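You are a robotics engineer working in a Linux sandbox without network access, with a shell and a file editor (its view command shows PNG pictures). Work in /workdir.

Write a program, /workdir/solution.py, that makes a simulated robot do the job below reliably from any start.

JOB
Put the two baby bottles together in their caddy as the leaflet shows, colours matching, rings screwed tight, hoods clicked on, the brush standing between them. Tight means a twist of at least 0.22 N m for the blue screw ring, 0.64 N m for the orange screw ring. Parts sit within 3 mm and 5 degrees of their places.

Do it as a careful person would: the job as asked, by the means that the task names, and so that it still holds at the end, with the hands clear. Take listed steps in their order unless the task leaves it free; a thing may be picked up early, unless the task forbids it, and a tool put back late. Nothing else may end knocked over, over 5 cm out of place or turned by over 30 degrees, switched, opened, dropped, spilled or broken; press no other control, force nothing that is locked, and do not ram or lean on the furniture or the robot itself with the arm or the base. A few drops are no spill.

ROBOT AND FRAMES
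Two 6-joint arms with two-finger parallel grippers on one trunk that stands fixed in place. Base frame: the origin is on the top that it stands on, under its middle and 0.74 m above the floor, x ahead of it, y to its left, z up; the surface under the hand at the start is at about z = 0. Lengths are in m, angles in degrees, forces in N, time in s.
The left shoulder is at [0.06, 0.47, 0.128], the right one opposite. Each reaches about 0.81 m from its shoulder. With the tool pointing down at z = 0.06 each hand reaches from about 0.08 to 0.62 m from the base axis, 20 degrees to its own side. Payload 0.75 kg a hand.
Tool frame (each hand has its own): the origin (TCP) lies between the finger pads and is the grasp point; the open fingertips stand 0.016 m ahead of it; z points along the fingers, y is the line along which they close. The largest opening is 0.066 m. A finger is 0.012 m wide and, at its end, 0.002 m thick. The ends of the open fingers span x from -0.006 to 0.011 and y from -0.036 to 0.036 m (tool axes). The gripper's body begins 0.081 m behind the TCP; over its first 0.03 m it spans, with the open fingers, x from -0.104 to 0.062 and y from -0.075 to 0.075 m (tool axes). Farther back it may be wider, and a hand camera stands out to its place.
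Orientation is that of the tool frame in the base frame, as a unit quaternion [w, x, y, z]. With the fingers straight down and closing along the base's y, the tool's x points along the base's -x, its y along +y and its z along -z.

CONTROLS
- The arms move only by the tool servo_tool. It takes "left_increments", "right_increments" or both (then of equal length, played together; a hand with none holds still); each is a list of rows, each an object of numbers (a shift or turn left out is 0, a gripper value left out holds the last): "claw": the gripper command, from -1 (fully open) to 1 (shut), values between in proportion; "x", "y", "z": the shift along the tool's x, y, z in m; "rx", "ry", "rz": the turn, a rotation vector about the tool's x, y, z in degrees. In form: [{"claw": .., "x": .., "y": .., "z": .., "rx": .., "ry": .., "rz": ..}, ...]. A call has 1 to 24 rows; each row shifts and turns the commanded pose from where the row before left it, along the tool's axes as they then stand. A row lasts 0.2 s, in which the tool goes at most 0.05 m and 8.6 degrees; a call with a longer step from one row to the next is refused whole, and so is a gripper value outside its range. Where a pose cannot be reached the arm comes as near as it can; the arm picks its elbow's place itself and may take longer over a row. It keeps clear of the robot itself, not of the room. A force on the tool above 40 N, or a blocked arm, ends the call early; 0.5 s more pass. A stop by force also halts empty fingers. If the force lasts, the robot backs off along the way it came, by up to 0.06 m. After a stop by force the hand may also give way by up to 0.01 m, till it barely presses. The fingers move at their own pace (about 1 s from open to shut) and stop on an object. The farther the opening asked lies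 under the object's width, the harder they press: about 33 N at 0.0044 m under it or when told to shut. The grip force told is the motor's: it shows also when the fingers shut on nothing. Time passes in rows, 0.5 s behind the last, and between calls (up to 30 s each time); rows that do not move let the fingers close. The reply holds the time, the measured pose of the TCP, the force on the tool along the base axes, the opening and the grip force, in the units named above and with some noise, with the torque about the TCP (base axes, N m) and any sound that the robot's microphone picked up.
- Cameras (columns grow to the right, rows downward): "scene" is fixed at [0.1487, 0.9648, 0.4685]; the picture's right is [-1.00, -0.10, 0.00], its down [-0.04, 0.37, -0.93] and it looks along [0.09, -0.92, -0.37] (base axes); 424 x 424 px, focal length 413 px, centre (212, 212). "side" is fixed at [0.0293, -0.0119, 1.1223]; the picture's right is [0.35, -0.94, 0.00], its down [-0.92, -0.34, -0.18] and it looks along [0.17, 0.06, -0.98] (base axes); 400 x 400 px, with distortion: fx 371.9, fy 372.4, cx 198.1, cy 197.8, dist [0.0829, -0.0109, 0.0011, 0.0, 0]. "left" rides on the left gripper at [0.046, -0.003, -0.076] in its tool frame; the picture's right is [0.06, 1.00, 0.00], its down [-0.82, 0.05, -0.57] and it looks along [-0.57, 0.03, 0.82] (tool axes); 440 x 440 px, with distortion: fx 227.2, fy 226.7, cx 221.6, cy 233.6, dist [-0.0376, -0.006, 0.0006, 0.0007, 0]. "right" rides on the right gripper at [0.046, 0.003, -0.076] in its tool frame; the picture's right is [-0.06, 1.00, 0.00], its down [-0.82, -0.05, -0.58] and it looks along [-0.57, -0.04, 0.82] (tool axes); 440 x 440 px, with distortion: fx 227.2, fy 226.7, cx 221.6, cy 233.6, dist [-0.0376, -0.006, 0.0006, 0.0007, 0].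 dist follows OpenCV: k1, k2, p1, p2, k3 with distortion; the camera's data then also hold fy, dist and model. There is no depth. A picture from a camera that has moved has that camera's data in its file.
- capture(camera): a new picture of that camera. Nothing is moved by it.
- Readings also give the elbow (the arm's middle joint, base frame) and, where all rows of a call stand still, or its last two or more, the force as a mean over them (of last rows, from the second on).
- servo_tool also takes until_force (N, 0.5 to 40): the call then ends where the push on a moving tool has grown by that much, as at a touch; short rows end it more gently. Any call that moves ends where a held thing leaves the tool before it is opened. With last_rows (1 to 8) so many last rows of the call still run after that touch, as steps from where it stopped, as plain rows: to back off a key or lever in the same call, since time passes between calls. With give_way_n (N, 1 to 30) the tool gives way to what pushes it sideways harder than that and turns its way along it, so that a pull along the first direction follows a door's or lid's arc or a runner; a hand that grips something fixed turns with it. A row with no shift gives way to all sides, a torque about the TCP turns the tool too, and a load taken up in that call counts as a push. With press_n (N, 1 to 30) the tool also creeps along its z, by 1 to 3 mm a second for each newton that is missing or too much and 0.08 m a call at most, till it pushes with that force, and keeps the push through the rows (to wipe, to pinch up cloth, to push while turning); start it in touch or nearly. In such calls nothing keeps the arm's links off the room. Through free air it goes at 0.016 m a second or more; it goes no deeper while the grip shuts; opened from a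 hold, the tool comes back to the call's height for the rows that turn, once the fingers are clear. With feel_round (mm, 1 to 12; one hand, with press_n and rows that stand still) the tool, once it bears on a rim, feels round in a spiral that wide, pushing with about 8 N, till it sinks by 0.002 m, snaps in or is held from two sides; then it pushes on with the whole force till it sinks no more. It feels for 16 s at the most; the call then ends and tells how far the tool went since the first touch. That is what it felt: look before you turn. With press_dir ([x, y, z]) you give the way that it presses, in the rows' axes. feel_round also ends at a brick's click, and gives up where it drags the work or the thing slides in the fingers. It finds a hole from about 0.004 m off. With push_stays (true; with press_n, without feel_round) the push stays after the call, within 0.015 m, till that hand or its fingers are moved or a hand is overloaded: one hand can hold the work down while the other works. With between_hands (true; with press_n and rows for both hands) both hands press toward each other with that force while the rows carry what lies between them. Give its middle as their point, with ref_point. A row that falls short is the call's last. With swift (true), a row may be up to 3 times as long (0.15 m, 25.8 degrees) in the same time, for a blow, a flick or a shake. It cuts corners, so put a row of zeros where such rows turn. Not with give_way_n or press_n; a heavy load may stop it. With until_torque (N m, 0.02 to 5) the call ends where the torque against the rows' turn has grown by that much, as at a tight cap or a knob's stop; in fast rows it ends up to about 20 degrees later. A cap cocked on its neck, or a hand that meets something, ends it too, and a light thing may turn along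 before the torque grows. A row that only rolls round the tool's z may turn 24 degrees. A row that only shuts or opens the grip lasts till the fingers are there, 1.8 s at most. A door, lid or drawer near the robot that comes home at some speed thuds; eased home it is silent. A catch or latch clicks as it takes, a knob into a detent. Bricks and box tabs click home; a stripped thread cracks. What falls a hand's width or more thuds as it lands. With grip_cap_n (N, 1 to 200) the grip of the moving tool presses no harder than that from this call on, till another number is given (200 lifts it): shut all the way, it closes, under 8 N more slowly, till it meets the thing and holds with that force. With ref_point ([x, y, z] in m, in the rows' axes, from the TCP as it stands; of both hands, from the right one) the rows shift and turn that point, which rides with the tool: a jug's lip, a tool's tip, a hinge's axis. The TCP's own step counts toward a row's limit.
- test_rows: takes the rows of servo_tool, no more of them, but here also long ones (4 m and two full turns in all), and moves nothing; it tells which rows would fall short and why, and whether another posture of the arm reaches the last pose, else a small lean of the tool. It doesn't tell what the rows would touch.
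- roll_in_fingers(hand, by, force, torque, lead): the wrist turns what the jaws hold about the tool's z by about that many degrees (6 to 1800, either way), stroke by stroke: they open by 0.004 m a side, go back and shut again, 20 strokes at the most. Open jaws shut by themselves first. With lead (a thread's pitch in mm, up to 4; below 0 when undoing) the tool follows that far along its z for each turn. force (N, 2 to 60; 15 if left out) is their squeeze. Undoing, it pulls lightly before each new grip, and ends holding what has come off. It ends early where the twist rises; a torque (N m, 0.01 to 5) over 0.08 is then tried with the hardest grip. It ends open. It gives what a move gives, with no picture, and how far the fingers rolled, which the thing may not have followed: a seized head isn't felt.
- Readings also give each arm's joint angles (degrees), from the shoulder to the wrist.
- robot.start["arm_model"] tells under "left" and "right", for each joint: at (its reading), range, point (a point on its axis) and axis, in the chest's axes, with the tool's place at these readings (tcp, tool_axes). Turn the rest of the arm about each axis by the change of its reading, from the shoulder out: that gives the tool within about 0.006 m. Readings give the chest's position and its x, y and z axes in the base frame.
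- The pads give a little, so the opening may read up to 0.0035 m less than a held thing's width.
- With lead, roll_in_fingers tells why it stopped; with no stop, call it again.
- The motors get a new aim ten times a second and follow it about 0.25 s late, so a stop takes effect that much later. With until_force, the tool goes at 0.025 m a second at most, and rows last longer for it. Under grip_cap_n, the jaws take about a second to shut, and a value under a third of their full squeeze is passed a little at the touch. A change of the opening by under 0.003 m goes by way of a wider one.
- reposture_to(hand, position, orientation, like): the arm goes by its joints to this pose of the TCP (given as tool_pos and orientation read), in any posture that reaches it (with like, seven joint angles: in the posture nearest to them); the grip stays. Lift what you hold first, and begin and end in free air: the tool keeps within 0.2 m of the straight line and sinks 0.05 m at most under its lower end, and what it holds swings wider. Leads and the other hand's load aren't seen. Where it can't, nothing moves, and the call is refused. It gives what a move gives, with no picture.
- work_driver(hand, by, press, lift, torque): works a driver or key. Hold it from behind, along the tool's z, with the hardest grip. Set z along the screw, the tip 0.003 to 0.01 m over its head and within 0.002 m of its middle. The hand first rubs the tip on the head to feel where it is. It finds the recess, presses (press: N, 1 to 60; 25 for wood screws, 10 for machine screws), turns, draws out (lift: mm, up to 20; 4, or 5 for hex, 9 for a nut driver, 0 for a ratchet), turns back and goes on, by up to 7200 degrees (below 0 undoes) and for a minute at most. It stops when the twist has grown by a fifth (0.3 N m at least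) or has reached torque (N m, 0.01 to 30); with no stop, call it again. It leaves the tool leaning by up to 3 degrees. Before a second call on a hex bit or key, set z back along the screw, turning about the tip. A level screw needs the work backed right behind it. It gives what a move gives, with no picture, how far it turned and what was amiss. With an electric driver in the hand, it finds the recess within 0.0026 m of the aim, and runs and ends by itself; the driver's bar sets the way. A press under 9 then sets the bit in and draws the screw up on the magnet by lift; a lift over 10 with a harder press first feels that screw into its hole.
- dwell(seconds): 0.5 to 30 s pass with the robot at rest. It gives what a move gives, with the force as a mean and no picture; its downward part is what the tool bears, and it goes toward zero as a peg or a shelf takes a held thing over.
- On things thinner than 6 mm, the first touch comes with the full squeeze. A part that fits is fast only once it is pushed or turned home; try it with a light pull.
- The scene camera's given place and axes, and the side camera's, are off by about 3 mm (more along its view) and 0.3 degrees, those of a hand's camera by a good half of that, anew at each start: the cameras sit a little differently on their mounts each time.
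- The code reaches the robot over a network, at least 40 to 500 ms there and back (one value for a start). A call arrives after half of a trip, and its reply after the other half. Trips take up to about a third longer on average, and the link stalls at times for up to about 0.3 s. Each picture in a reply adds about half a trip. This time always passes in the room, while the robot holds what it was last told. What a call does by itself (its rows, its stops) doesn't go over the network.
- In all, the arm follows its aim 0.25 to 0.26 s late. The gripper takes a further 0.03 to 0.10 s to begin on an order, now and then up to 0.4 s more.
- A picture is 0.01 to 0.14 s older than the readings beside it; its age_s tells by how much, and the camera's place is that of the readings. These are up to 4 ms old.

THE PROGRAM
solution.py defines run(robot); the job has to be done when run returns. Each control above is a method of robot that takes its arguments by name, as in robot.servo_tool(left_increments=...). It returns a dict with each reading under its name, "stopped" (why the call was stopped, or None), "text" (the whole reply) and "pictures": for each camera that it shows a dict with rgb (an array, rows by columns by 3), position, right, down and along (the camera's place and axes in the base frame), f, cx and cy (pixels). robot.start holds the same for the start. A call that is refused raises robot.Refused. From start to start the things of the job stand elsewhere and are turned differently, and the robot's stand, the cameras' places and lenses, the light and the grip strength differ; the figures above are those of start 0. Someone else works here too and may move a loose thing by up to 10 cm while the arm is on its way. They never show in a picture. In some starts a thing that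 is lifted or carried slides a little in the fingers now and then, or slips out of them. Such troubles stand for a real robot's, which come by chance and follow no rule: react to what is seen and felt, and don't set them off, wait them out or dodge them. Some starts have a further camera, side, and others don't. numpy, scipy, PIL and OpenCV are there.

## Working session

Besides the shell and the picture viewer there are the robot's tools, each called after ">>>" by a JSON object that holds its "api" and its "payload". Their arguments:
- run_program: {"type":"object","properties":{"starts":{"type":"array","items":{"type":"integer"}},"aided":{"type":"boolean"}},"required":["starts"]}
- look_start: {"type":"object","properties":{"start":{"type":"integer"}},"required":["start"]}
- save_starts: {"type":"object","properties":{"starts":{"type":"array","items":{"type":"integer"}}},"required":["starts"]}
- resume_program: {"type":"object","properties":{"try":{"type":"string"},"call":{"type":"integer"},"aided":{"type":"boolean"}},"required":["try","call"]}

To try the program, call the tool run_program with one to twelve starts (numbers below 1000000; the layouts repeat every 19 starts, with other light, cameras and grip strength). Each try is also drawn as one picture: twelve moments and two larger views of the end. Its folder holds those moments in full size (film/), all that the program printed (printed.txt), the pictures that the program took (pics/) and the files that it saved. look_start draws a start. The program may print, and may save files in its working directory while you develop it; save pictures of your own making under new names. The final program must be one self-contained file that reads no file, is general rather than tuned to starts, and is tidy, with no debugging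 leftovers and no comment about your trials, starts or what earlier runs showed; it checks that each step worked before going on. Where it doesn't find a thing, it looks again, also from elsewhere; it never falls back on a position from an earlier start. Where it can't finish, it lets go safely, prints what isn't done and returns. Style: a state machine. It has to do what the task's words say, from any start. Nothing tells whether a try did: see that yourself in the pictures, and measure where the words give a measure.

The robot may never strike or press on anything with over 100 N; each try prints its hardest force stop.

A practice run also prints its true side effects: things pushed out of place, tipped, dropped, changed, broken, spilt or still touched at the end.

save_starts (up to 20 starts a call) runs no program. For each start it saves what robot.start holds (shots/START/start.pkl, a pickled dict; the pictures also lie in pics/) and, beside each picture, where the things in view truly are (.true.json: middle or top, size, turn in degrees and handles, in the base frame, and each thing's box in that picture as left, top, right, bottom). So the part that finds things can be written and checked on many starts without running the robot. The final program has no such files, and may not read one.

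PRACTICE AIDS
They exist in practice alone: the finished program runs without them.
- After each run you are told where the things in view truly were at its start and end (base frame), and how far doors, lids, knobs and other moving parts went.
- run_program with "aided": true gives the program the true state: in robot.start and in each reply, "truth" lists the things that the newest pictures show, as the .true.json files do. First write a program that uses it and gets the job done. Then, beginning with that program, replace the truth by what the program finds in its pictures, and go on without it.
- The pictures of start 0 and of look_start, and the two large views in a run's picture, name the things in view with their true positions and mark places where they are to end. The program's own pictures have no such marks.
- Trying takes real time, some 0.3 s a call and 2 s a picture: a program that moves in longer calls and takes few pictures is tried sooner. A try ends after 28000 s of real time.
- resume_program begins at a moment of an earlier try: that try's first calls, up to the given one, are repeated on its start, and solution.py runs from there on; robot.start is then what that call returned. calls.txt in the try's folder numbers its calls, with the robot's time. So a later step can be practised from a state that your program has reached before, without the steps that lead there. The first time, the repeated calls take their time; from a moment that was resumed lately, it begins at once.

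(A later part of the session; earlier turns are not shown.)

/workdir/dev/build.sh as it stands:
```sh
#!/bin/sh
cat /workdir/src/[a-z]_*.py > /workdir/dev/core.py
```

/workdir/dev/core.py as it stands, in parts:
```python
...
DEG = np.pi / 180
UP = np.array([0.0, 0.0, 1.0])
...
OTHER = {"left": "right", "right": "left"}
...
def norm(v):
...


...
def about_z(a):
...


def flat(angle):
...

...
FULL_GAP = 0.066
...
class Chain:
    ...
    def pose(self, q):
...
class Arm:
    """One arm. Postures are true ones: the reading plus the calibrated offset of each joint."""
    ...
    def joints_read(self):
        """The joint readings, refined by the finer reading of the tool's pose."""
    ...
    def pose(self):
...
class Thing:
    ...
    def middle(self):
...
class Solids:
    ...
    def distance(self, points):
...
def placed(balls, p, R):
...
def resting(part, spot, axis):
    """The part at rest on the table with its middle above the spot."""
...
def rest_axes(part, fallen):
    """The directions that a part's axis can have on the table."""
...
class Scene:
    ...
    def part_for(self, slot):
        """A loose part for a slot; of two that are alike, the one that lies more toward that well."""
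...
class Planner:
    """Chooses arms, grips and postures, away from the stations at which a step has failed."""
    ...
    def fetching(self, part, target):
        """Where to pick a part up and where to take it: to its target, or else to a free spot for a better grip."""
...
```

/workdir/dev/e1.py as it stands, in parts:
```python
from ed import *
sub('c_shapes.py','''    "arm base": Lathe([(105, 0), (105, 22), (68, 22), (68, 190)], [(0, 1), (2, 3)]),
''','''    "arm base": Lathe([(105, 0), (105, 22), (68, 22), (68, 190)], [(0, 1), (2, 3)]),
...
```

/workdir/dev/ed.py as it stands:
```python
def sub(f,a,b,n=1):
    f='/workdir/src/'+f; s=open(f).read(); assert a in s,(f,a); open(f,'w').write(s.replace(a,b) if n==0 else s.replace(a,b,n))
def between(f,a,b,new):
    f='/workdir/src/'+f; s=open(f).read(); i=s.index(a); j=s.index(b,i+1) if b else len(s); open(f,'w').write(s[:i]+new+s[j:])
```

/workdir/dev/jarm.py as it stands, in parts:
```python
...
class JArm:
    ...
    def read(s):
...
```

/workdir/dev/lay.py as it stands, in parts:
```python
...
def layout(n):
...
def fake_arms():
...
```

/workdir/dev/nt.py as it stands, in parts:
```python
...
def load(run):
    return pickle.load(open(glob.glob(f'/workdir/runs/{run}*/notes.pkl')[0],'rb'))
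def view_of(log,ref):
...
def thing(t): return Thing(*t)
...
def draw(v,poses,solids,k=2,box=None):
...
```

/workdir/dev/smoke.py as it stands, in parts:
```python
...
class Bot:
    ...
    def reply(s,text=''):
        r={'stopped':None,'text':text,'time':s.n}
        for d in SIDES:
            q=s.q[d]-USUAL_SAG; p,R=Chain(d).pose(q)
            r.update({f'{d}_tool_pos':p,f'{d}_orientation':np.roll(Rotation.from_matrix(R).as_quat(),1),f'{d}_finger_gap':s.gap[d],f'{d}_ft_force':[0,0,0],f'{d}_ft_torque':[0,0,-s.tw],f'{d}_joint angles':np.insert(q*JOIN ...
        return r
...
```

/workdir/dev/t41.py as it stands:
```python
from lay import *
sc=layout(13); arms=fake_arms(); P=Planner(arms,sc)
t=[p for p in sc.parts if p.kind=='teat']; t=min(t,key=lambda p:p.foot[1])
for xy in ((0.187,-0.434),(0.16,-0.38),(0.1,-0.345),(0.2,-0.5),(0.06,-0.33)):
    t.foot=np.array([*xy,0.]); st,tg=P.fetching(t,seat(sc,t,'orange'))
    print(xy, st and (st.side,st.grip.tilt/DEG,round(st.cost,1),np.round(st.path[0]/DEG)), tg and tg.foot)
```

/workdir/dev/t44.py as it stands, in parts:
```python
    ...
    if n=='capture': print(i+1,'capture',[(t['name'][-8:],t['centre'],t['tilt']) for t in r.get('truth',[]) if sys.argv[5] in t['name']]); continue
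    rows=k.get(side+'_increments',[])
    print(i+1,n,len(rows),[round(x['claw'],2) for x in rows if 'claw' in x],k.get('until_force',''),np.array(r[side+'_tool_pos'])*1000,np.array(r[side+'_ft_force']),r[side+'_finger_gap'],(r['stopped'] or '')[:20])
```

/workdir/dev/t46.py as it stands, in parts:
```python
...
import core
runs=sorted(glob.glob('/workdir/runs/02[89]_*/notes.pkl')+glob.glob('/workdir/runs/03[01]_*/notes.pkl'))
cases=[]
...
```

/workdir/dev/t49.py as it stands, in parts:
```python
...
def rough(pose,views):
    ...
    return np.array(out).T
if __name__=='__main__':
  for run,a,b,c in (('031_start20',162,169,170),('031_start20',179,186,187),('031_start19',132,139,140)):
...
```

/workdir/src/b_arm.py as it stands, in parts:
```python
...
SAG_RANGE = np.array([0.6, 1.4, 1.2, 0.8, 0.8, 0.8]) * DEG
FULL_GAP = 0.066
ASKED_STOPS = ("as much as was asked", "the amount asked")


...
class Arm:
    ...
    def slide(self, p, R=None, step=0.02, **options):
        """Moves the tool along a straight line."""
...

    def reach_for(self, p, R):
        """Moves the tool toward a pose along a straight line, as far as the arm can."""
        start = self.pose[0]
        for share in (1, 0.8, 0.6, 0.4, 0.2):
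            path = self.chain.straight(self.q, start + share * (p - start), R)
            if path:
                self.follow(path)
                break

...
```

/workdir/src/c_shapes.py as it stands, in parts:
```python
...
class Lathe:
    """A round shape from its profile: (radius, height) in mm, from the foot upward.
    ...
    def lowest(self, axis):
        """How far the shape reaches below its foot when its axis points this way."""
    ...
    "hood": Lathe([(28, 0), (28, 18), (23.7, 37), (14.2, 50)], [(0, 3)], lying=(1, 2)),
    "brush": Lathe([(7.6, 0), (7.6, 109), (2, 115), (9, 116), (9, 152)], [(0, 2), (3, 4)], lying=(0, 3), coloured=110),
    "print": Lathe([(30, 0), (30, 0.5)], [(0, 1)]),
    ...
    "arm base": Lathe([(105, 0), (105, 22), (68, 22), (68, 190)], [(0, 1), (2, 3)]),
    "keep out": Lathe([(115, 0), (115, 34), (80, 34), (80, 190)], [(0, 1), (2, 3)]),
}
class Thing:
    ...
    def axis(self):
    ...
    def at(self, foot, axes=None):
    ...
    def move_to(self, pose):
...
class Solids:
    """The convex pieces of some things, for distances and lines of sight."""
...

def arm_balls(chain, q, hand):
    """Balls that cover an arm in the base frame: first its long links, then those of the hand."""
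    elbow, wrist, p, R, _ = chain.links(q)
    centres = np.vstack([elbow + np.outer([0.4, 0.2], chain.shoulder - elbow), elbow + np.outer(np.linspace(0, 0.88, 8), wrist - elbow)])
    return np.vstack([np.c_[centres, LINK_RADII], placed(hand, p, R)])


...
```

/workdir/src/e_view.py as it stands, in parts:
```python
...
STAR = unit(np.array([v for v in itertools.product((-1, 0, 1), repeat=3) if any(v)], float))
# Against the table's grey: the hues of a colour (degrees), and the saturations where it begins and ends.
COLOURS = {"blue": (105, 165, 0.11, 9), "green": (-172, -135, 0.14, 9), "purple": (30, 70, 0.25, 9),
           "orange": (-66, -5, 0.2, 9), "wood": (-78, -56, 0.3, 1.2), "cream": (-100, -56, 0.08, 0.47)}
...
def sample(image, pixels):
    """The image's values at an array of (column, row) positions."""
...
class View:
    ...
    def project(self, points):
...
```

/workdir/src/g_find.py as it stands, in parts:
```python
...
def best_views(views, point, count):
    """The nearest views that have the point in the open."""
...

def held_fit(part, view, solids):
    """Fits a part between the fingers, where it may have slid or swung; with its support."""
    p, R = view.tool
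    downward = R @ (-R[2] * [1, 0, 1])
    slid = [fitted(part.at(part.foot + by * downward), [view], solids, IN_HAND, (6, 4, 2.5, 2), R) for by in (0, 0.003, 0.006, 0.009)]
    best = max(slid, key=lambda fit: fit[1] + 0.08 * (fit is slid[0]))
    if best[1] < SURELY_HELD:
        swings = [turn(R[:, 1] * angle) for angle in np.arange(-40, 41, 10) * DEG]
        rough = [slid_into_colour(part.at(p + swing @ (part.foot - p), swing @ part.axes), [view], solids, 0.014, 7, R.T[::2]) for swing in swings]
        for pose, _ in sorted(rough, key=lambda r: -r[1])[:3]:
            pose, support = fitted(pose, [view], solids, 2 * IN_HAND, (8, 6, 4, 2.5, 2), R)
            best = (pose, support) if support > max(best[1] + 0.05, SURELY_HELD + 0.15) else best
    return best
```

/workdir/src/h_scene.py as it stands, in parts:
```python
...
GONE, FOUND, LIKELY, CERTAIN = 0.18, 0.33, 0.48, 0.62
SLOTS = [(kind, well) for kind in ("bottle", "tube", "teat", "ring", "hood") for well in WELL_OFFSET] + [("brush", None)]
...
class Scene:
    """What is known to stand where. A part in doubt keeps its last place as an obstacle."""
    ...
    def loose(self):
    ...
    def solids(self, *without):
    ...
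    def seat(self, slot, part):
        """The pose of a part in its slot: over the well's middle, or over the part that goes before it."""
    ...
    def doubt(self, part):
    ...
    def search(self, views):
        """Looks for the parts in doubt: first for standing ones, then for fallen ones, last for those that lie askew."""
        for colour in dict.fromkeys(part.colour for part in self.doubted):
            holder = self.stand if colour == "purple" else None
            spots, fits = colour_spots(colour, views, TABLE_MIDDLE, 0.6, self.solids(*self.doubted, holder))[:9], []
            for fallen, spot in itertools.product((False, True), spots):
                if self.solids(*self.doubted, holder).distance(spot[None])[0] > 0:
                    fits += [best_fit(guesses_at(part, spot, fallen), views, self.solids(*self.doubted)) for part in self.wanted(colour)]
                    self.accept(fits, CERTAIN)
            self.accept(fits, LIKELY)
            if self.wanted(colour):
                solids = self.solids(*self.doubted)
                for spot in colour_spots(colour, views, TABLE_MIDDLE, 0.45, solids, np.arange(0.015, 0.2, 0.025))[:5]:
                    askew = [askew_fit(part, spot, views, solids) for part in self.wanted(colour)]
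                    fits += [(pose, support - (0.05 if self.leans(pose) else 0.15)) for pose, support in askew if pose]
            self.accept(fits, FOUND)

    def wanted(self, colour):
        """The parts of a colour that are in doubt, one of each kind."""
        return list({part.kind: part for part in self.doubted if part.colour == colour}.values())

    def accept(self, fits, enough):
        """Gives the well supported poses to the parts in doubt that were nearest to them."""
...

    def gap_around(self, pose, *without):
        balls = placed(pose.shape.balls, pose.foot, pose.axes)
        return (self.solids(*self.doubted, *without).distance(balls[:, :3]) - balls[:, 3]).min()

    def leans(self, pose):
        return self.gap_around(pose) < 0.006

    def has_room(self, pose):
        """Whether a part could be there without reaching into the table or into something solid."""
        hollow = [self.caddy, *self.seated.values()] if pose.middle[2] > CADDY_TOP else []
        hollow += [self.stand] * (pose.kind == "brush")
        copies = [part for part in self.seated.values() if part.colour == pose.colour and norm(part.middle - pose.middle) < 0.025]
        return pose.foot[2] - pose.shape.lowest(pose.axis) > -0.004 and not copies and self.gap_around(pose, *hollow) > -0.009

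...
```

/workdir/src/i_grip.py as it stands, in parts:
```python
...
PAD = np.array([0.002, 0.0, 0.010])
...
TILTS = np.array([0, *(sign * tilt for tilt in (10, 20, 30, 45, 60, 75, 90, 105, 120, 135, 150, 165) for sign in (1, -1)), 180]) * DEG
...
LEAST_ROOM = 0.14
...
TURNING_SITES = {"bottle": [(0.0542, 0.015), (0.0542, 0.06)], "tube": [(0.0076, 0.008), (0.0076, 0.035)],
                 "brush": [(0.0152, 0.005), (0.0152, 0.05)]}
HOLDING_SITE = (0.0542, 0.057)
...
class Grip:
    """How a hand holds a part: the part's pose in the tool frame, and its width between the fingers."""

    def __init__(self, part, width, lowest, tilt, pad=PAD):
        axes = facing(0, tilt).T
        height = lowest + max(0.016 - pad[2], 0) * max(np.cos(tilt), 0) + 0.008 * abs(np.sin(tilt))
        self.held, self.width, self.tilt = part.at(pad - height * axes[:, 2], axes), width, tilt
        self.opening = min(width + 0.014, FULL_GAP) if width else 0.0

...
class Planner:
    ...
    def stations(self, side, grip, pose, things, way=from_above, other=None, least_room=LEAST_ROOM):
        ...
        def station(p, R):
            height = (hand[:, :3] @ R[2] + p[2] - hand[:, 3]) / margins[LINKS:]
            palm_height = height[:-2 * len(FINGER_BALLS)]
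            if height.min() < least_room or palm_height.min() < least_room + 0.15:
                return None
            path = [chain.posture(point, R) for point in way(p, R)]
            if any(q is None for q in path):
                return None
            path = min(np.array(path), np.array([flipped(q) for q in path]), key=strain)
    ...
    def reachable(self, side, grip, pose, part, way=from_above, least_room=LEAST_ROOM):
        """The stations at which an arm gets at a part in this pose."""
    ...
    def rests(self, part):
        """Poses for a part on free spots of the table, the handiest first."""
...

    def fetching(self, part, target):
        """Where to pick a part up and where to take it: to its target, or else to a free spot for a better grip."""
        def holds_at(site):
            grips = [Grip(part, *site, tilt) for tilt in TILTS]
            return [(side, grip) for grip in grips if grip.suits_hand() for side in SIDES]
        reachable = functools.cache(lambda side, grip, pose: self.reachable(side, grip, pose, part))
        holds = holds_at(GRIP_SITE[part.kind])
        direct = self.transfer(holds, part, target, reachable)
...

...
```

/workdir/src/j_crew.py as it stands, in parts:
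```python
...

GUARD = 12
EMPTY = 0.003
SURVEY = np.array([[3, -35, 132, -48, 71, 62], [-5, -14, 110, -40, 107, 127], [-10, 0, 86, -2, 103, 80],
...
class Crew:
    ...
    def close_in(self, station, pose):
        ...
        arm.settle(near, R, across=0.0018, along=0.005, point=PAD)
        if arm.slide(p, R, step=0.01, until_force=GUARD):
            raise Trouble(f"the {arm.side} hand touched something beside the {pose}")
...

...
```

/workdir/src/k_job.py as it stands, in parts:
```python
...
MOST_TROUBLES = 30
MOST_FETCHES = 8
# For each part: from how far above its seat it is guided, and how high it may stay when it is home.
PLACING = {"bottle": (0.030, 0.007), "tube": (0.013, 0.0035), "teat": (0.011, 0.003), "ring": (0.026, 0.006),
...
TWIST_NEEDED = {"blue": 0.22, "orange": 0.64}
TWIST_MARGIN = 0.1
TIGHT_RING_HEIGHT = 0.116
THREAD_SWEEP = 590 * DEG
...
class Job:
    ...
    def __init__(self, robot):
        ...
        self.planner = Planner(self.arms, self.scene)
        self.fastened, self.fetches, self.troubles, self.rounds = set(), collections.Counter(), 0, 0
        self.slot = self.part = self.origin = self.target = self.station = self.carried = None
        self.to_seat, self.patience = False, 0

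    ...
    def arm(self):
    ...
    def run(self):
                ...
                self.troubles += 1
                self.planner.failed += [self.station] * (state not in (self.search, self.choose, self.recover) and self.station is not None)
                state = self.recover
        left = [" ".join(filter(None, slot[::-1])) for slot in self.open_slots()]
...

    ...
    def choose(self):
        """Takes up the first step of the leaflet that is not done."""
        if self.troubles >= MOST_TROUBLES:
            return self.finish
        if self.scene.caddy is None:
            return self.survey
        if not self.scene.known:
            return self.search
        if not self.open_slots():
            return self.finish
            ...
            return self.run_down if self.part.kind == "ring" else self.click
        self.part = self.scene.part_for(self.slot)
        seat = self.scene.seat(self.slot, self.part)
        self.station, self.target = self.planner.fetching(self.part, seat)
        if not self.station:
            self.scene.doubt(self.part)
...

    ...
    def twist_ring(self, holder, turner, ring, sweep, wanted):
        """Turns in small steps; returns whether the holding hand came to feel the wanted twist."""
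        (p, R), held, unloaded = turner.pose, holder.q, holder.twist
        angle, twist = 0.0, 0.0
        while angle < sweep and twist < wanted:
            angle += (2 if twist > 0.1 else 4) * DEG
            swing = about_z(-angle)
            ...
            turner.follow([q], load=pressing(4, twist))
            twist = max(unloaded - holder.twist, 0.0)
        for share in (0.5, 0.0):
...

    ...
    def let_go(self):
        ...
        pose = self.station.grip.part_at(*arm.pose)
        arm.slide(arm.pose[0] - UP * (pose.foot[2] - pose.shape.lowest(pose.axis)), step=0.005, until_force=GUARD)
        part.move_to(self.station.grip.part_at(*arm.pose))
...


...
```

```bash
cd /workdir/dev; export OMP_NUM_THREADS=1 OPENBLAS_NUM_THREADS=1; cat > e2.py <<'E'
from ed import *
sub('e_view.py','"purple": (30, 70, 0.25, 9)','"purple": (-4, 75, 0.12, 9)')
sub('c_shapes.py','lying=(0, 3), coloured=110)','lying=(0, 3), coloured=115)')
sub('g_find.py','''def held_fit(''','''def bristles_up(brush, views):
    """The handle of a fallen brush fits either way round; the bristles are where the pictures are rough."""
    def roughness(pose):
        lines = pose.foot + np.outer(np.linspace(0.116, 0.156, 21), pose.axis) + 0.005 * STAR[:, None]
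        steps = [np.diff(np.log(sample(view.white, view.project(lines)) + 0.05)) for view in best_views(views, lines.mean((0, 1)), 5)]
        return np.median(np.abs(steps)) if steps else 0.04
    return max(brush, brush.at(brush.foot + 0.112 * brush.axis, brush.axes * [1, -1, -1]), key=roughness)


def held_fit(''')
sub('h_scene.py','''            self.accept(fits, FOUND)

''','''            self.accept(fits, FOUND)
            for brush in self.loose:
                if brush.colour == colour == "purple" and brush not in self.doubted and brush.axis[2] < 0.9:
                    brush.move_to(bristles_up(brush, views))

''')
E
python3 e2.py; sh build.sh; cat >> nt.py <<'E'
def tour_views(log,notes,first,last):
    idx=[i for i,(n,k,r) in enumerate(log) if n=='capture']; refs={}
    for n in notes:
        for v in n['views']: refs[v[1]]=v
    out=[]
    for w in range(first,last+1):
        i=idx[w-1]; side=log[i][1]['camera']
        class L: state=[r for n,k,r in log[:i+1] if 'left_tool_pos' in r][-1]
        a=Arm(L,side)
        out.append(view_of(log,(i,side,a.joints_read(),a.gap,refs[side][4],refs[side][5])))
    return out
def note_before(log,notes,pic):
    idx=[i for i,(n,k,r) in enumerate(log) if n=='capture']
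    return [n for n in notes if n['views'][-1][0]<=idx[pic-1]][-1]
def scene_from(n):
    T=[thing(t) for t in n['things']]; sc=Scene(); sc.caddy,sc.stand,sc.leaflet=T[:3]; sc.doubted=[]
    for p in sc.parts:
        c=[t for t in T if (t.kind,t.colour)==(p.kind,p.colour)]
        if c: p.move_to(c[0]); T.remove(c[0])
        else: sc.doubted.append(p)
    for slot in SLOTS:
        for p in sc.loose:
            try: s=sc.seat(slot,p)
            except KeyError: break
            if p.kind==slot[0] and p.foot is not None and norm(p.foot-s.foot)<.007: sc.seated[slot]=p; break
    return sc
E
grep -n "CHAOS drop purple" -A12 ../runs/031_start21/out.txt | cut -c1-120
cat > t50.py <<'E'
from nt import *
from lay import fake_arms
run,a,b,kind=sys.argv[1],int(sys.argv[2]),int(sys.argv[3]),sys.argv[4]
log,notes=load(run); views=tour_views(log,notes,a,b); sc=scene_from(note_before(log,notes,a))
parts=[p for p in sc.loose if p.kind==kind]; part=parts[0]; sc.doubt(part); part.foot=None; t=time.time(); sc.search(views)
print('search %.0fs'%(time.time()-t),sc.doubted,part.foot,part.axis,part.middle,[(t['centre'],t['tilt']) for t in log[views and [i for i,l in enumerate(log) if l[0]=='capture'][b-1]][2]['truth'] if kind in t['name']])
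pickle.dump(sc,open('/workdir/v/scene.pkl','wb'))
V=best_views(views,part.middle,3); cv2.imwrite('/workdir/v/a.png',np.hstack([draw(v,[part],sc.solids(part),3,73) for v in V])[...,::-1])
E
python3 t38.py 030_start12 030_start14 030_start15 030_start16 031_start20 031_start24 031_start27 031_start28
```

```text
298:   CHAOS drop purple brush row 5 [318.9, -108.4, 242.7]
299-  TROUBLE chaos
300-recover  [call 614 pic 141 t=1292 real 2357] ('brush', None)
301-choose  [call 614 pic 141 t=1292 real 2357] 
302-search  [call 614 pic 141 t=1292 real 2357] ('brush', None)
303-    caddy 964/1181 [-0.1, 0.3] -0.10
304-choose  [call 632 pic 149 t=1326 real 2428] 
305-  TROUBLE no arm can bring the purple brush to its place
306-recover  [call 632 pic 149 t=1326 real 2432] ('brush', None)
307-choose  [call 632 pic 149 t=1326 real 2432] 
308-search  [call 632 pic 149 t=1326 real 2432] ('brush', None)
309-    caddy 934/1111 [0.1, 0.2] 0.06
310-choose  [call 649 pic 157 t=1382 real 2523] 
030_start12 True 11s [1, 3, 2, 2, 3, 3, 2, 3, 3, 3, 2]
030_start14 True 9s [1, 1, 0, 1, 1, 1, 1, 1, 0, 1, 0]
030_start15 True 14s [1, 1, 1, 1, 1, 1, 1, 2, 2, 3, 1]
030_start16 True 11s [1, 0, 0, 1, 1, 1, 1, 1, 1, 0, 1]
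031_start20 True 12s [1, 2, 2, 2, 1, 1, 1, 1, 2, 1, 1]
031_start24 True 15s [2, 1, 1, 1, 2, 1, 3, 1, 2, 0, 1]
031_start27 True 14s [2, 1, 3, 2, 3, 3, 2, 1, 3, 1, 1]
031_start28 True 13s [2, 2, 2, 2, 1, 1, 2, 2, 2, 2, 1]
```

```bash
cd /workdir/dev; export OMP_NUM_THREADS=1 OPENBLAS_NUM_THREADS=1; python3 t50.py 031_start20 162 169 brush;  python3 t50.py 031_start21 142 149 brush
```

```text
search 12s [] [ 0.35 -0.11  0.04] [-0.97  0.24 -0.01] [ 0.27 -0.1   0.04] [([0.276, -0.093, 0.038], 90)]Traceback (most recent call last):
  File "/workdir/dev/t50.py", line 5, in <module>
    parts=[p for p in sc.loose if p.kind==kind]; part=parts[0]; sc.doubt(part); part.foot=None; t=time.time(); sc.search(views)
                                                      ~~~~~^^^
IndexError: list index out of range
```

View /workdir/v/a.png

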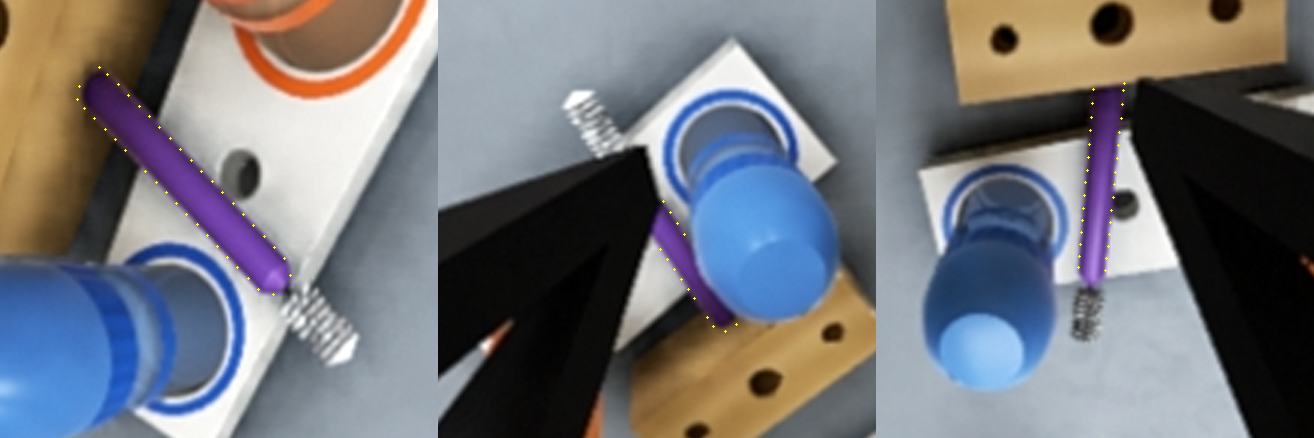

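```bash
cd /workdir/dev; cat t27.py; cat > t51.py <<'E'
"""random fallen parts, often resting against something: how often is there a plan that ends in the seat?"""
from lay import *
import collections
def case(seed,kind):
    rng=np.random.default_rng(seed); sc=layout(int(rng.integers(19)))
    slots=[s for s in SLOTS if s[0]==kind]; slot=slots[rng.integers(len(slots))]
    for s in SLOTS[:SLOTS.index(slot)]:
        p=sc.part_for(s); p.move_to(sc.seat(s,p)); sc.seated[s]=p
    part=sc.part_for(slot); a,b=part.middle,sc.seat(slot,part).foot; part.foot=None; solids=sc.solids(part)
    axes=rest_axes(part,True); axes=axes+[UP]*6*(kind not in('brush','tube'))+[-UP]*4*(kind!='brush')
    def gap(q): B=placed(q.shape.balls,q.foot,q.axes); return (solids.distance(B[:,:3])-B[:,3]).min()
    while True:
        spot=a+(b-a)*rng.random()+rng.normal(0,.04,3); axis=about_z(rng.random())@axes[rng.integers(len(axes))]
        q=resting(part,spot,axis)
        if gap(q)>0: break
    d=flat(rng.random()*7)*.002
    for _ in range(int(rng.exponential(30))):
        if gap(q.at(q.foot+d))<0 or q.middle[0]<0: break
        q=q.at(q.foot+d)
    part.move_to(q); return sc,slot,part,gap(q)
def solve(sc,slot,part):
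    P=Planner(fake_arms(),sc); seat=sc.seat(slot,part); steps=[]
    for _ in range(4):
        if hasattr(P,'next_move'): who,st,tg=P.next_move(part,seat)
        else: who=part; st,tg=P.fetching(part,seat)
        if not st: return False,steps
        steps.append('%s%s%.0f/%.1f'%('' if who is part else who.kind+':',st.side[0],st.grip.tilt/DEG,st.cost))
        if tg is seat: return True,steps
        who.move_to(tg)
    return False,steps
if __name__=='__main__':
  for kind in sys.argv[3:]:
    bad=0; t=time.time(); worst=0
    for seed in range(int(sys.argv[1]),int(sys.argv[2])):
        sc,slot,part,g=case(seed,kind); m,ax=part.middle,part.axis; t1=time.time(); ok,steps=solve(sc,slot,part); worst=max(worst,time.time()-t1)
        if not ok: bad+=1; print('  ',kind,seed,np.round(m,3),np.round(ax,2),'gap %.0f'%(g*1000),steps,flush=True)
    print(kind,'bad',bad,'time %.0f worst %.0f'%(time.time()-t,worst),flush=True)
E
export OMP_NUM_THREADS=1 OPENBLAS_NUM_THREADS=1; (timeout 560 python3 t51.py 0 20 bottle teat hood > /tmp/a.txt 2>&1 & timeout 560 python3 t51.py 0 20 brush tube ring > /tmp/b.txt 2>&1; wait); cat /tmp/a.txt /tmp/b.txt | cut -c1-150
```

```text
from lay import *
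import time,sys
np.set_printoptions(suppress=True,precision=3,linewidth=200)
rng=np.random.default_rng(int(sys.argv[1])); arms=fake_arms()
def setup(n,slot):
    sc=layout(n)
    for s in SLOTS[:SLOTS.index(slot)]:
        p=sc.part_for(s); p.move_to(sc.seat(s,p)); sc.seated[s]=p
    return sc,sc.part_for(slot)
for trial in range(int(sys.argv[2])):
    n=rng.integers(19); kind,up=[('tube',1),('tube',0),('bottle',0),('brush',0)][trial%4]
    slot=[s for s in SLOTS if s[0]==kind][rng.integers(2) if kind!='brush' else 0]
    sc,p=setup(n,slot); m=p.middle
    while True:
        ax=-UP if up else rest_axes(p,True)[1+rng.integers(17)]
        pose=resting(p,m+flat(rng.uniform(0,6.3))*rng.uniform(.03,.11),ax); b=placed(p.shape.balls,pose.foot,pose.axes)
        if (sc.solids(p).distance(b[:,:3])-b[:,3]).min()>0: break
    p.move_to(pose); pl=Planner(arms,sc); t0=time.time(); seat=sc.seat(slot,p)
    try: st,tg=pl.fetching(p,seat); r=f'{st.side} tilt {st.grip.tilt/DEG:.0f} cost {st.cost:.1f} '+('direct' if tg is seat else 'relay')
    except Trouble as t: r='FAIL'
    print(n,slot,'up' if up else 'lying',p.middle,p.axis,'gap %.3f'%(sc.solids(p).distance(b[:,:3])-b[:,3]).min(),r,'%.0fs'%(time.time()-t0),flush=True)
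Traceback (most recent call last):
  File "/workdir/dev/t51.py", line 32, in <module>
    for kind in sys.argv[3:]:
                ^^^
NameError: name 'sys' is not defined. Did you forget to import 'sys'?
Traceback (most recent call last):
  File "/workdir/dev/t51.py", line 32, in <module>
    for kind in sys.argv[3:]:
                ^^^
NameError: name 'sys' is not defined. Did you forget to import 'sys'?
```

```bash
cd /workdir/dev; sed -i 's/^import collections/import collections,sys,time/' t51.py; export OMP_NUM_THREADS=1 OPENBLAS_NUM_THREADS=1; (timeout 560 python3 t51.py 0 20 bottle teat hood > /tmp/a.txt 2>&1 & timeout 560 python3 t51.py 0 20 brush tube ring > /tmp/b.txt 2>&1; wait); cat /tmp/a.txt /tmp/b.txt | cut -c1-150
```

```text
bottle bad 0 time 59 worst 13
   teat 1 [ 0.27 -0.15  0.01] [-0.75  0.54 -0.39] gap 0 []
teat bad 1 time 33 worst 7
hood bad 0 time 41 worst 12
   brush 0 [ 0.38 -0.07  0.01] [ 0.29 -0.96  0.01] gap 14 []
   brush 2 [ 0.36 -0.05  0.01] [ 0.26 -0.97  0.01] gap 0 []
   brush 5 [0.47 0.01 0.01] [ 0.2  -0.98  0.01] gap 0 []
   brush 8 [0.26 0.02 0.01] [-0.28 -0.96  0.01] gap 0 []
   brush 10 [ 0.28 -0.05  0.01] [ 0.18 -0.98  0.01] gap 1 []
   brush 11 [ 0.43 -0.14  0.01] [-0.16 -0.99  0.01] gap 12 []
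   brush 12 [ 0.32 -0.07  0.01] [-0.09 -1.    0.01] gap 1 []
   brush 13 [ 0.33 -0.01  0.01] [ 0.01 -1.    0.01] gap 1 []
   brush 15 [ 0.3  -0.01  0.01] [0.1  1.   0.01] gap 1 []
   brush 17 [ 0.3  -0.04  0.01] [-0.43  0.9   0.01] gap 1 []
   brush 18 [ 0.36 -0.01  0.01] [0.13 0.99 0.01] gap 0 []
   brush 19 [ 0.33 -0.01  0.01] [0.06 1.   0.01] gap 1 []
brush bad 12 time 51 worst 5
   tube 15 [ 0.3  -0.05  0.01] [0.19 0.94 0.27] gap 0 []
tube bad 1 time 88 worst 21
ring bad 0 time 30 worst 7
```

```bash
cd /workdir/dev; cat > e3.py <<'E'
from ed import *
sub('i_grip.py','''"brush": [(0.0152, 0.005), (0.0152, 0.05)]}''','''"brush": [(0.0152, 0.005), (0.0152, 0.05), (0.018, 0.128)]}''')
sub('i_grip.py','tilt, pad=PAD):\n        axes','tilt, pad=PAD, play=0.014):\n        axes')
sub('i_grip.py','min(width + 0.014, FULL_GAP)','min(width + play, FULL_GAP)')
sub('i_grip.py','''    def fetching(self, part, target):
        """Where to pick a part up and where to take it: to its target, or else to a free spot for a better grip."""
        def holds_at(site):
            grips = [Grip(part, *site, tilt) for tilt in TILTS]
''','''    def next_move(self, part, seat):
        """What to pick up, at which station, and where to take it; a part that is hemmed in has its neighbours moved first."""
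        gaps = {other: gap_between(other, Solids([part])) for other in self.scene.loose if other is not part}
        neighbours = [(other, rest) for other in sorted(gaps, key=gaps.get) if gaps[other] < 0.04 for rest in self.rests(other)[:1]]
        for cramped in (False, True):
            for moved, target in [(part, seat)] + neighbours:
                station, target = self.fetching(moved, target, cramped)
                if station:
                    return moved, station, target
        return part, None, None

    def fetching(self, part, target, cramped):
        """Where to pick a part up and where to take it: to its target, or else to a free spot for a better grip."""
        def holds_at(site):
            grips = [Grip(part, *site, tilt, play=0.007 if cramped else 0.014) for tilt in TILTS]
''')
sub('i_grip.py','self.reachable(side, grip, pose, part))\n        holds','self.reachable(side, grip, pose, part, least_room=-0.1 if cramped else LEAST_ROOM))\n        holds')
sub('i_grip.py','''            if height.min() < least_room or palm_height.min() < least_room + 0.15:''','''            if height.min() < max(least_room, 0) or palm_height.min() < max(least_room, 0) + 0.15:''')
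sub('h_scene.py','''    def gap_around(self, pose, *without):
        balls = placed(pose.shape.balls, pose.foot, pose.axes)
        return (self.solids(*self.doubted, *without).distance(balls[:, :3]) - balls[:, 3]).min()

    def leans(self, pose):
        return self.gap_around(pose) < 0.006
''','''    def leans(self, pose):
        return gap_between(pose, self.solids(*self.doubted)) < 0.006
''')
sub('h_scene.py','self.gap_around(pose, *hollow) > -0.009','gap_between(pose, self.solids(*self.doubted, *hollow)) > -0.009')
sub('c_shapes.py','''def arm_balls(''','''def gap_between(part, solids):
    balls = placed(part.shape.balls, part.foot, part.axes)
    return (solids.distance(balls[:, :3]) - balls[:, 3]).min()


def arm_balls(''')
sub('k_job.py','''        self.part = self.scene.part_for(self.slot)
        seat = self.scene.seat(self.slot, self.part)
        self.station, self.target = self.planner.fetching(self.part, seat)
''','''        part = self.scene.part_for(self.slot)
        seat = self.scene.seat(self.slot, part)
        self.part, self.station, self.target = self.planner.next_move(part, seat)
''')
E
python3 e3.py; sh build.sh; cat > t52.py <<'E'
from t51 import *
import pickle
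sc=pickle.load(open('/workdir/v/scene.pkl','rb')); p=sc.loose[0]; print(solve(sc,SLOTS[-1],p))
E
export OMP_NUM_THREADS=1 OPENBLAS_NUM_THREADS=1; (timeout 560 python3 t51.py 0 20 brush > /tmp/a.txt 2>&1 & (python3 t52.py; python3 t51.py 1 2 teat; python3 t51.py 15 16 tube) > /tmp/b.txt 2>&1; wait); cat /tmp/a.txt /tmp/b.txt | cut -c1-150
```

```text
   brush 10 [ 0.28 -0.05  0.01] [ 0.18 -0.98  0.01] gap 1 []
   brush 13 [ 0.33 -0.01  0.01] [ 0.01 -1.    0.01] gap 1 []
   brush 15 [ 0.3  -0.01  0.01] [0.1  1.   0.01] gap 1 []
   brush 19 [ 0.33 -0.01  0.01] [0.06 1.   0.01] gap 1 []
brush bad 4 time 79 worst 10
(True, ['l75/1.3', 'l-75/2.1'])
teat bad 0 time 7 worst 7
   tube 15 [ 0.3  -0.05  0.01] [0.19 0.94 0.27] gap 0 ['brush:r60/1.6']
tube bad 1 time 9 worst 9
```

```bash
cd /workdir; for s in 030_start12 031_start27; do awk '/^tighten/{print; n=0} /twist/{a[n++]=$2" "$3" "$4} /^choose/{if(n){s=""; for(i=(n>12?n-12:0);i<n;i++) s=s" | "a[i]; print n":" s; n=0}}' runs/$s/out.txt | sed 's/left/L/g; s/right/R/g'; done;  grep -B1 -A14 "^tighten.*orange" runs/031_start27/out.txt | tail -3 | cut -c1-200; grep -B6 "^choose" runs/031_start27/out.txt | grep twist | cut -c1-200
```

```text
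tighten  [call 245 pic 59 t=430 real 767] ('ring', 'blue')
41: | L -0.05 0.05 | L -0.05 0.06 | L -0.07 0.1 | L 0.05 0.1 | L -0.02 0.09 | L -0.11 0.15 | L -0.12 0.2 | L -0.17 0.21 | L -0.26 0.27 | L -0.19 0.31 | L -0.28 0.33 | L -0.31 0.37
tighten  [call 376 pic 65 t=656 real 1343] ('ring', 'orange')
7: | L -0.02 0.02 | L -0.28 0.31 | L -0.4 0.47 | L -0.55 0.61 | L -0.56 0.66 | L -0.68 0.73 | L -0.81 0.85
tighten  [call 433 pic 116 t=975 real 1665] ('ring', 'blue')
9: | L -0.09 0.06 | L -0.18 0.25 | L -0.28 0.35 | L -0.34 0.37 | L -0.34 0.41 | L -0.34 0.36 | L -0.33 0.42 | L -0.38 0.48 | L -0.54 0.56
tighten  [call 523 pic 122 t=1173 real 2117] ('ring', 'orange')
11: | R -0.11 0.06 | R -0.31 0.38 | R -0.52 0.52 | R -0.64 0.65 | R -0.55 0.68 | R -0.75 0.82 | R -0.76 0.86 | R -0.84 0.87 | R -0.79 0.94 | R -0.82 0.94 | R -0.98 0.96
choose  [call 574 pic 122 t=1272 real 2349] 
  plan blue hood left tilt 0 cost 0.8 seat [239.2, 245.6, 24.8]
approach  [call 574 pic 122 t=1272 real 2351] ('hood', 'blue')
      twist left -0.34 0.37 F [ 0.  -0.5  0. ] [2.3 3.8 4. ] q5 -152 tool [270.1, 49.2, 72.8] [274.7, 45.2, 137.6]
      twist left -0.34 0.41 F [-0.1 -1.1  0. ] [2.5 4.7 4.1] q5 -152 tool [270.2, 49.2, 72.8] [274.7, 44.9, 137.6]
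      twist left -0.34 0.36 F [-0.4 -0.6  0.1] [2.4 4.5 3.1] q5 -152 tool [270.2, 49.2, 72.8] [274.6, 45.0, 137.6]
      twist left -0.33 0.42 F [ 0.3 -1.4 -0.4] [2.5 4.6 3.6] q5 -152 tool [270.1, 49.2, 72.8] [274.5, 44.9, 137.5]
      twist left -0.38 0.48 F [-0.2  0.7 -0. ] [3.  5.9 3.1] q5 -152 tool [270.1, 49.1, 73.2] [274.1, 44.7, 137.7]
      twist left -0.54 0.56 F [-0.7  2.8  2.4] [-0.3 -1.   1.1] q5 -152 tool [270.2, 49.3, 73.0] [274.0, 45.3, 137.5]
      twist right -0.75 0.82 F [0.4 1.6 1.2] [-1.2  2.1  3.2] q5 -23 tool [273.4, -88.0, 72.2] [276.0, -80.4, 137.0]
      twist right -0.76 0.86 F [ 0.2 -0.8  1.5] [-1.2  3.   3.3] q5 -23 tool [273.3, -88.0, 72.3] [275.4, -80.1, 137.0]
      twist right -0.84 0.87 F [-0.4 -0.3  0.8] [-1.9  3.4  3.6] q5 -23 tool [273.4, -87.9, 72.2] [275.7, -80.0, 136.9]
      twist right -0.79 0.94 F [ 0.5 -1.3  1.9] [-1.4  3.4  3.4] q5 -23 tool [273.4, -88.1, 72.3] [275.7, -79.8, 136.9]
      twist right -0.82 0.94 F [-0.  -2.7  1.7] [-1.6  3.8  3. ] q5 -23 tool [273.3, -88.5, 72.1] [276.4, -80.2, 137.1]
      twist right -0.98 0.96 F [0.2 1.7 0.3] [-1.6  3.1  3.7] q5 -23 tool [273.4, -88.4, 72.1] [276.5, -80.0, 137.0]
```

```bash
cd /workdir/dev; cat > t53.py <<'E'
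from nt import *
import re
for f in sorted(glob.glob('/workdir/runs/03[01]_*/notes.pkl')):
    log,notes=pickle.load(open(f,'rb')); txt=open(f.replace('notes.pkl','out.txt')).read()
    for m in re.finditer(r"^tighten  \[call (\d+).*?'(\w+)'\)\n((?:.*\n)*?)choose  \[call (\d+)",txt,re.M):
        a,b=int(m[1]),int(m[4]); L=log[a:b]; side=re.search(r'twist (\w+)',m[3])
        if not side: continue
        side=side[1]; o=OTHER[side]
        i0=[i for i,(n,k,r) in enumerate(L) if any(x.get('claw',0)>.99 for x in k.get(side+'_increments',[]))][0]
        i1=[i for i,(n,k,r) in enumerate(L) if any(x.get('claw',0)>.99 for x in k.get(o+'_increments',[]))][0]
        i2=[i for i,(n,k,r) in enumerate(L) if i>i1 and any('claw' in x for x in k.get(o+'_increments',[])) and k[o+'_increments'][0]['claw']<.99][-1]
        rest=np.array([r[side+'_ft_torque'][2] for n,k,r in L[i0:i1]]); H=[(r[side+'_ft_torque'][2],r[o+'_ft_torque'][2]) for n,k,r in L[i1:i2] if o+'_increments' in k]
        H=np.array(H); top=H[:-3][-3:]
        print(f.split('/')[-2][4:],m[2][0],side[0],'rest n=%d mean %.2f sd %.3f'%(len(rest),rest.mean(),rest.std()),'first %.2f'%H[0,0],'last H',-top[:,0],'T',top[:,1],'n',len(H))
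print([k for k in L[i1+3][2] if k.startswith('left')])
E
python3 t53.py
```

```text
start12 b l rest n=7 mean 0.01 sd 0.020 first -0.02 last H [0.19 0.28 0.31] T [0.31 0.33 0.37] n 55
start12 o l rest n=6 mean 0.00 sd 0.015 first -0.02 last H [0.56 0.68 0.81] T [0.66 0.73 0.85] n 10
start14 b l rest n=5 mean -0.02 sd 0.020 first -0.05 last H [0.36 0.33 0.47] T [0.43 0.4  0.41] n 11
start14 o r rest n=7 mean 0.04 sd 0.026 first -0.01 last H [0.49 0.54 0.75] T [0.55 0.66 0.8 ] n 9
start15 b l rest n=8 mean -0.01 sd 0.018 first 0.06 last H [-0.06  0.18  0.3 ] T [-0.06  0.25  0.3 ] n 6
start15 o r rest n=8 mean -0.04 sd 0.034 first -0.07 last H [0.64 0.76 0.83] T [0.75 0.79 0.85] n 12
start16 b l rest n=9 mean -0.01 sd 0.026 first -0.05 last H [0.3  0.31 0.45] T [0.34 0.36 0.4 ] n 10
start16 o r rest n=11 mean -0.04 sd 0.022 first -0.02 last H [0.71 0.7  0.93] T [0.75 0.87 0.89] n 10
start17 b l rest n=6 mean -0.01 sd 0.019 first -0.06 last H [0.3  0.35 0.46] T [0.37 0.39 0.44] n 11
start17 o r rest n=6 mean 0.03 sd 0.024 first -0.04 last H [0.71 0.76 0.93] T [0.75 0.87 0.88] n 11
start18 b l rest n=4 mean 0.00 sd 0.028 first -0.05 last H [0.17 0.3  0.37] T [0.29 0.35 0.4 ] n 8
start18 o r rest n=8 mean -0.04 sd 0.012 first -0.11 last H [0.7  0.84 1.  ] T [0.69 0.88 1.02] n 100
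start4 b l rest n=6 mean -0.01 sd 0.021 first -0.03 last H [0.26 0.31 0.41] T [0.32 0.34 0.39] n 27
start4 o l rest n=6 mean 0.05 sd 0.020 first 0.05 last H [0.58 0.59 0.71] T [0.58 0.69 0.74] n 8
start19 b l rest n=5 mean 0.01 sd 0.015 first -0.14 last H [0.43 0.42 0.85] T [0.44 0.43 0.91] n 13
start19 o r rest n=8 mean 0.05 sd 0.015 first -0.01 last H [0.66 0.64 0.8 ] T [0.74 0.69 0.87] n 10
start20 b l rest n=7 mean -0.02 sd 0.021 first 0.00 last H [0.26 0.28 0.4 ] T [0.33 0.36 0.41] n 9
start20 o r rest n=6 mean 0.01 sd 0.024 first -0.04 last H [0.73 0.76 0.88] T [0.78 0.84 0.87] n 13
start21 b l rest n=5 mean -0.01 sd 0.014 first -0.02 last H [0.33 0.32 0.47] T [0.39 0.4  0.42] n 11
start21 o r rest n=7 mean -0.01 sd 0.018 first -0.02 last H [0.57 0.69 0.79] T [0.57 0.71 0.84] n 9
start24 b l rest n=4 mean -0.01 sd 0.015 first 0.05 last H [0.15 0.26 0.33] T [0.25 0.27 0.3 ] n 16
start24 o r rest n=9 mean -0.03 sd 0.026 first -0.11 last H [0.52 0.65 0.78] T [0.65 0.81 0.81] n 75
start27 b l rest n=6 mean 0.03 sd 0.026 first -0.09 last H [0.33 0.38 0.54] T [0.42 0.48 0.56] n 12
start27 o r rest n=5 mean -0.01 sd 0.012 first -0.11 last H [0.79 0.82 0.98] T [0.94 0.94 0.96] n 14
['left_tool_pos', 'left_orientation', 'left_ft_force', 'left_mean force', 'left_ft_torque', 'left_finger_gap', 'left_gripper_force', 'left_joint angles', 'left_elbow', "left joints allow a turn about the tool's z of"]
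```

```bash
cd /workdir; grep -A16 "^tighten.*blue" runs/031_start19/out.txt | cut -c1-150; grep -h "heard" runs/0[23]*/out.txt | sed 's/.*heard/heard/' | sort | uniq -c
```

```text
tighten  [call 364 pic 100 t=730 real 1280] ('ring', 'blue')
      twist left -0.14 0.16 F [0.6 0.3 0.3] [-0.1 -0.5  0.7] q5 -8 tool [304.5, 89.3, 73.0] [304.9, 78.1, 137.7]
      twist left -0.12 0.18 F [ 0.5 -0.8 -0. ] [2.7 3.8 4.2] q5 -7 tool [303.9, 89.0, 72.7] [304.1, 78.2, 137.6]
      twist left -0.27 0.3 F [ 0.2 -0.7  0.3] [2.  2.9 5.1] q5 -7 tool [303.4, 88.7, 72.7] [303.0, 78.1, 137.3]
      twist left -0.35 0.37 F [ 0.  -0.4 -0.7] [-0.9 -2.9  3.1] q5 -8 tool [303.6, 88.7, 72.8] [303.4, 78.2, 137.4]
      twist left -0.33 0.37 F [ 0.  -1.9 -2.4] [2.  4.  2.8] q5 -8 tool [303.8, 88.7, 72.8] [303.3, 78.2, 137.4]
      twist left -0.41 0.41 F [-0.8  0.7  1.5] [-0.1 -0.6  8.8] q5 -7 tool [304.0, 88.8, 72.6] [303.4, 78.3, 137.2]
      twist left -0.42 0.47 F [ 0.2 -1.5 -2.9] [-0.6 -2.7  4.5] q5 -8 tool [304.0, 88.9, 72.8] [303.1, 78.4, 137.4]
      twist left -0.43 0.44 F [-0.8 -1.  -0.3] [-0.9 -2.1  4. ] q5 -8 tool [304.0, 88.9, 72.8] [303.0, 78.5, 137.4]
      twist left -0.42 0.43 F [-0.4 -0.8  0.4] [-0.7 -2.6  4.1] q5 -8 tool [304.1, 88.9, 72.8] [302.8, 78.6, 137.3]
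      twist left -0.85 0.91 F [-0.2 -0.  -0.5] [-0.3 -2.9  4.6] q5 -7 tool [303.7, 88.8, 72.9] [301.6, 79.2, 137.2]
choose  [call 409 pic 100 t=809 real 1491] 
  plan orange ring right tilt 0 cost 0.6 seat [178.2, -264.2, 13.9]
approach  [call 409 pic 100 t=809 real 1492] ('ring', 'orange')
    confirm pic 101 sup 0.72 shift [-0.4, 0.2, 0.6] err [0.1, -0.3, 0.5] tilt 0.5/0
grasp  [call 411 pic 101 t=813 real 1499] ('ring', 'orange')
    confirm pic 102 sup 0.81 shift [0.1, -0.2, -0.3] err [0.3, -0.6, 0.2] tilt 0.9/0
     26 heard: snap
      1 heard: snap']
     24 heard: thud
      2 heard: thud, thud
```

```bash
cd /workdir/dev; cat > e4.py <<'E'
from ed import *
sub('i_grip.py','for other in self.scene.loose if other is not part}','for other in self.scene.loose if other is not part and other.kind != "brush"}')
sub('k_job.py','TWIST_MARGIN = 0.1\n','TWIST_MARGIN = 0.13\n')
sub('k_job.py','(p, R), held, unloaded = turner.pose, holder.q, holder.twist','(p, R), held = turner.pose, holder.q')
sub('k_job.py','(2 if twist > 0.1 else 4) * DEG','(1.3 if twist > 0.1 else 4) * DEG')
sub('k_job.py','max(unloaded - holder.twist, 0.0)','max(-holder.twist, 0.0)')
sub('k_job.py','MOST_FETCHES = 8\n','MOST_FETCHES = 12\nMOST_SEARCHES = 5\n')
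sub('k_job.py','''        self.fastened, self.fetches, self.troubles, self.rounds = set(), collections.Counter(), 0, 0
''','''        self.fastened, self.fetches = set(), collections.Counter()
        self.troubles = self.rounds = self.searches = 0
''')
sub('k_job.py','''                self.planner.failed += [self.station] * (state not in (self.search, self.choose, self.recover) and self.station is not None)
''','''                if state not in (self.survey, self.search, self.choose, self.recover, self.finish):
                    self.planner.failed.append(self.station)
''')
sub('k_job.py','''        if self.troubles >= MOST_TROUBLES:
            return self.finish
        if self.scene.caddy is None:
            return self.survey
        if not self.scene.known:
            return self.search
''','''        self.searches = 0 if self.scene.known else self.searches + 1
        if self.troubles >= MOST_TROUBLES or self.searches > MOST_SEARCHES:
            return self.finish
        if not self.scene.known:
            return self.search if self.scene.caddy else self.survey
''')
sub('b_arm.py','''    def reach_for(self''','''    def grope(self, p, R=None, step=0.01):
        """Slides toward a pose; returns whether a touch ends that twice, since friction can feign one."""
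        return all(self.slide(p, R, step, until_force=GUARD) for _ in range(2))

    def reach_for(self''')
sub('b_arm.py','FULL_GAP = 0.066\n','FULL_GAP = 0.066\nGUARD = 12\n')
sub('j_crew.py','GUARD = 12\n','')
sub('j_crew.py','if arm.slide(p, R, step=0.01, until_force=GUARD):','if arm.grope(p, R):')
sub('k_job.py','arm.slide(arm.pose[0] - UP * (pose.foot[2] - pose.shape.lowest(pose.axis)), step=0.005, until_force=GUARD)','arm.grope(arm.pose[0] - UP * (pose.foot[2] - pose.shape.lowest(pose.axis)))')
sub('c_shapes.py','"keep out": Lathe([(115, 0), (115, 34), (80, 34), (80, 190)]','"keep out": Lathe([(126, 0), (114, 100), (80, 100), (80, 190)]')
E
python3 e4.py; sh mk.sh; export OMP_NUM_THREADS=1 OPENBLAS_NUM_THREADS=1; (python3 t31.py 0 1 2 4 5 9 > /tmp/a.txt 2>&1 & (python3 t41.py; python3 t31.py 10 11 14 15 16) > /tmp/b.txt 2>&1; wait); cat /tmp/a.txt /tmp/b.txt | cut -c1-150
```

```text
0 ok 443 2292 66
1 ok 448 2231 131
2 ok 448 2303 195
4 ok 443 2314 261
5 ok 457 2407 327
9 ok 443 2279 393
Traceback (most recent call last):
  File "/workdir/dev/t41.py", line 5, in <module>
    t.foot=np.array([*xy,0.]); st,tg=P.fetching(t,seat(sc,t,'orange'))
                                     ~~~~~~~~~~^^^^^^^^^^^^^^^^^^^^^^^
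TypeError: Planner.fetching() missing 1 required positional argument: 'cramped'
10 ok 438 2276 66
11 ok 448 2300 132
14 ok 443 2290 198
15 ok 437 2275 264
16 ok 452 2326 329
```

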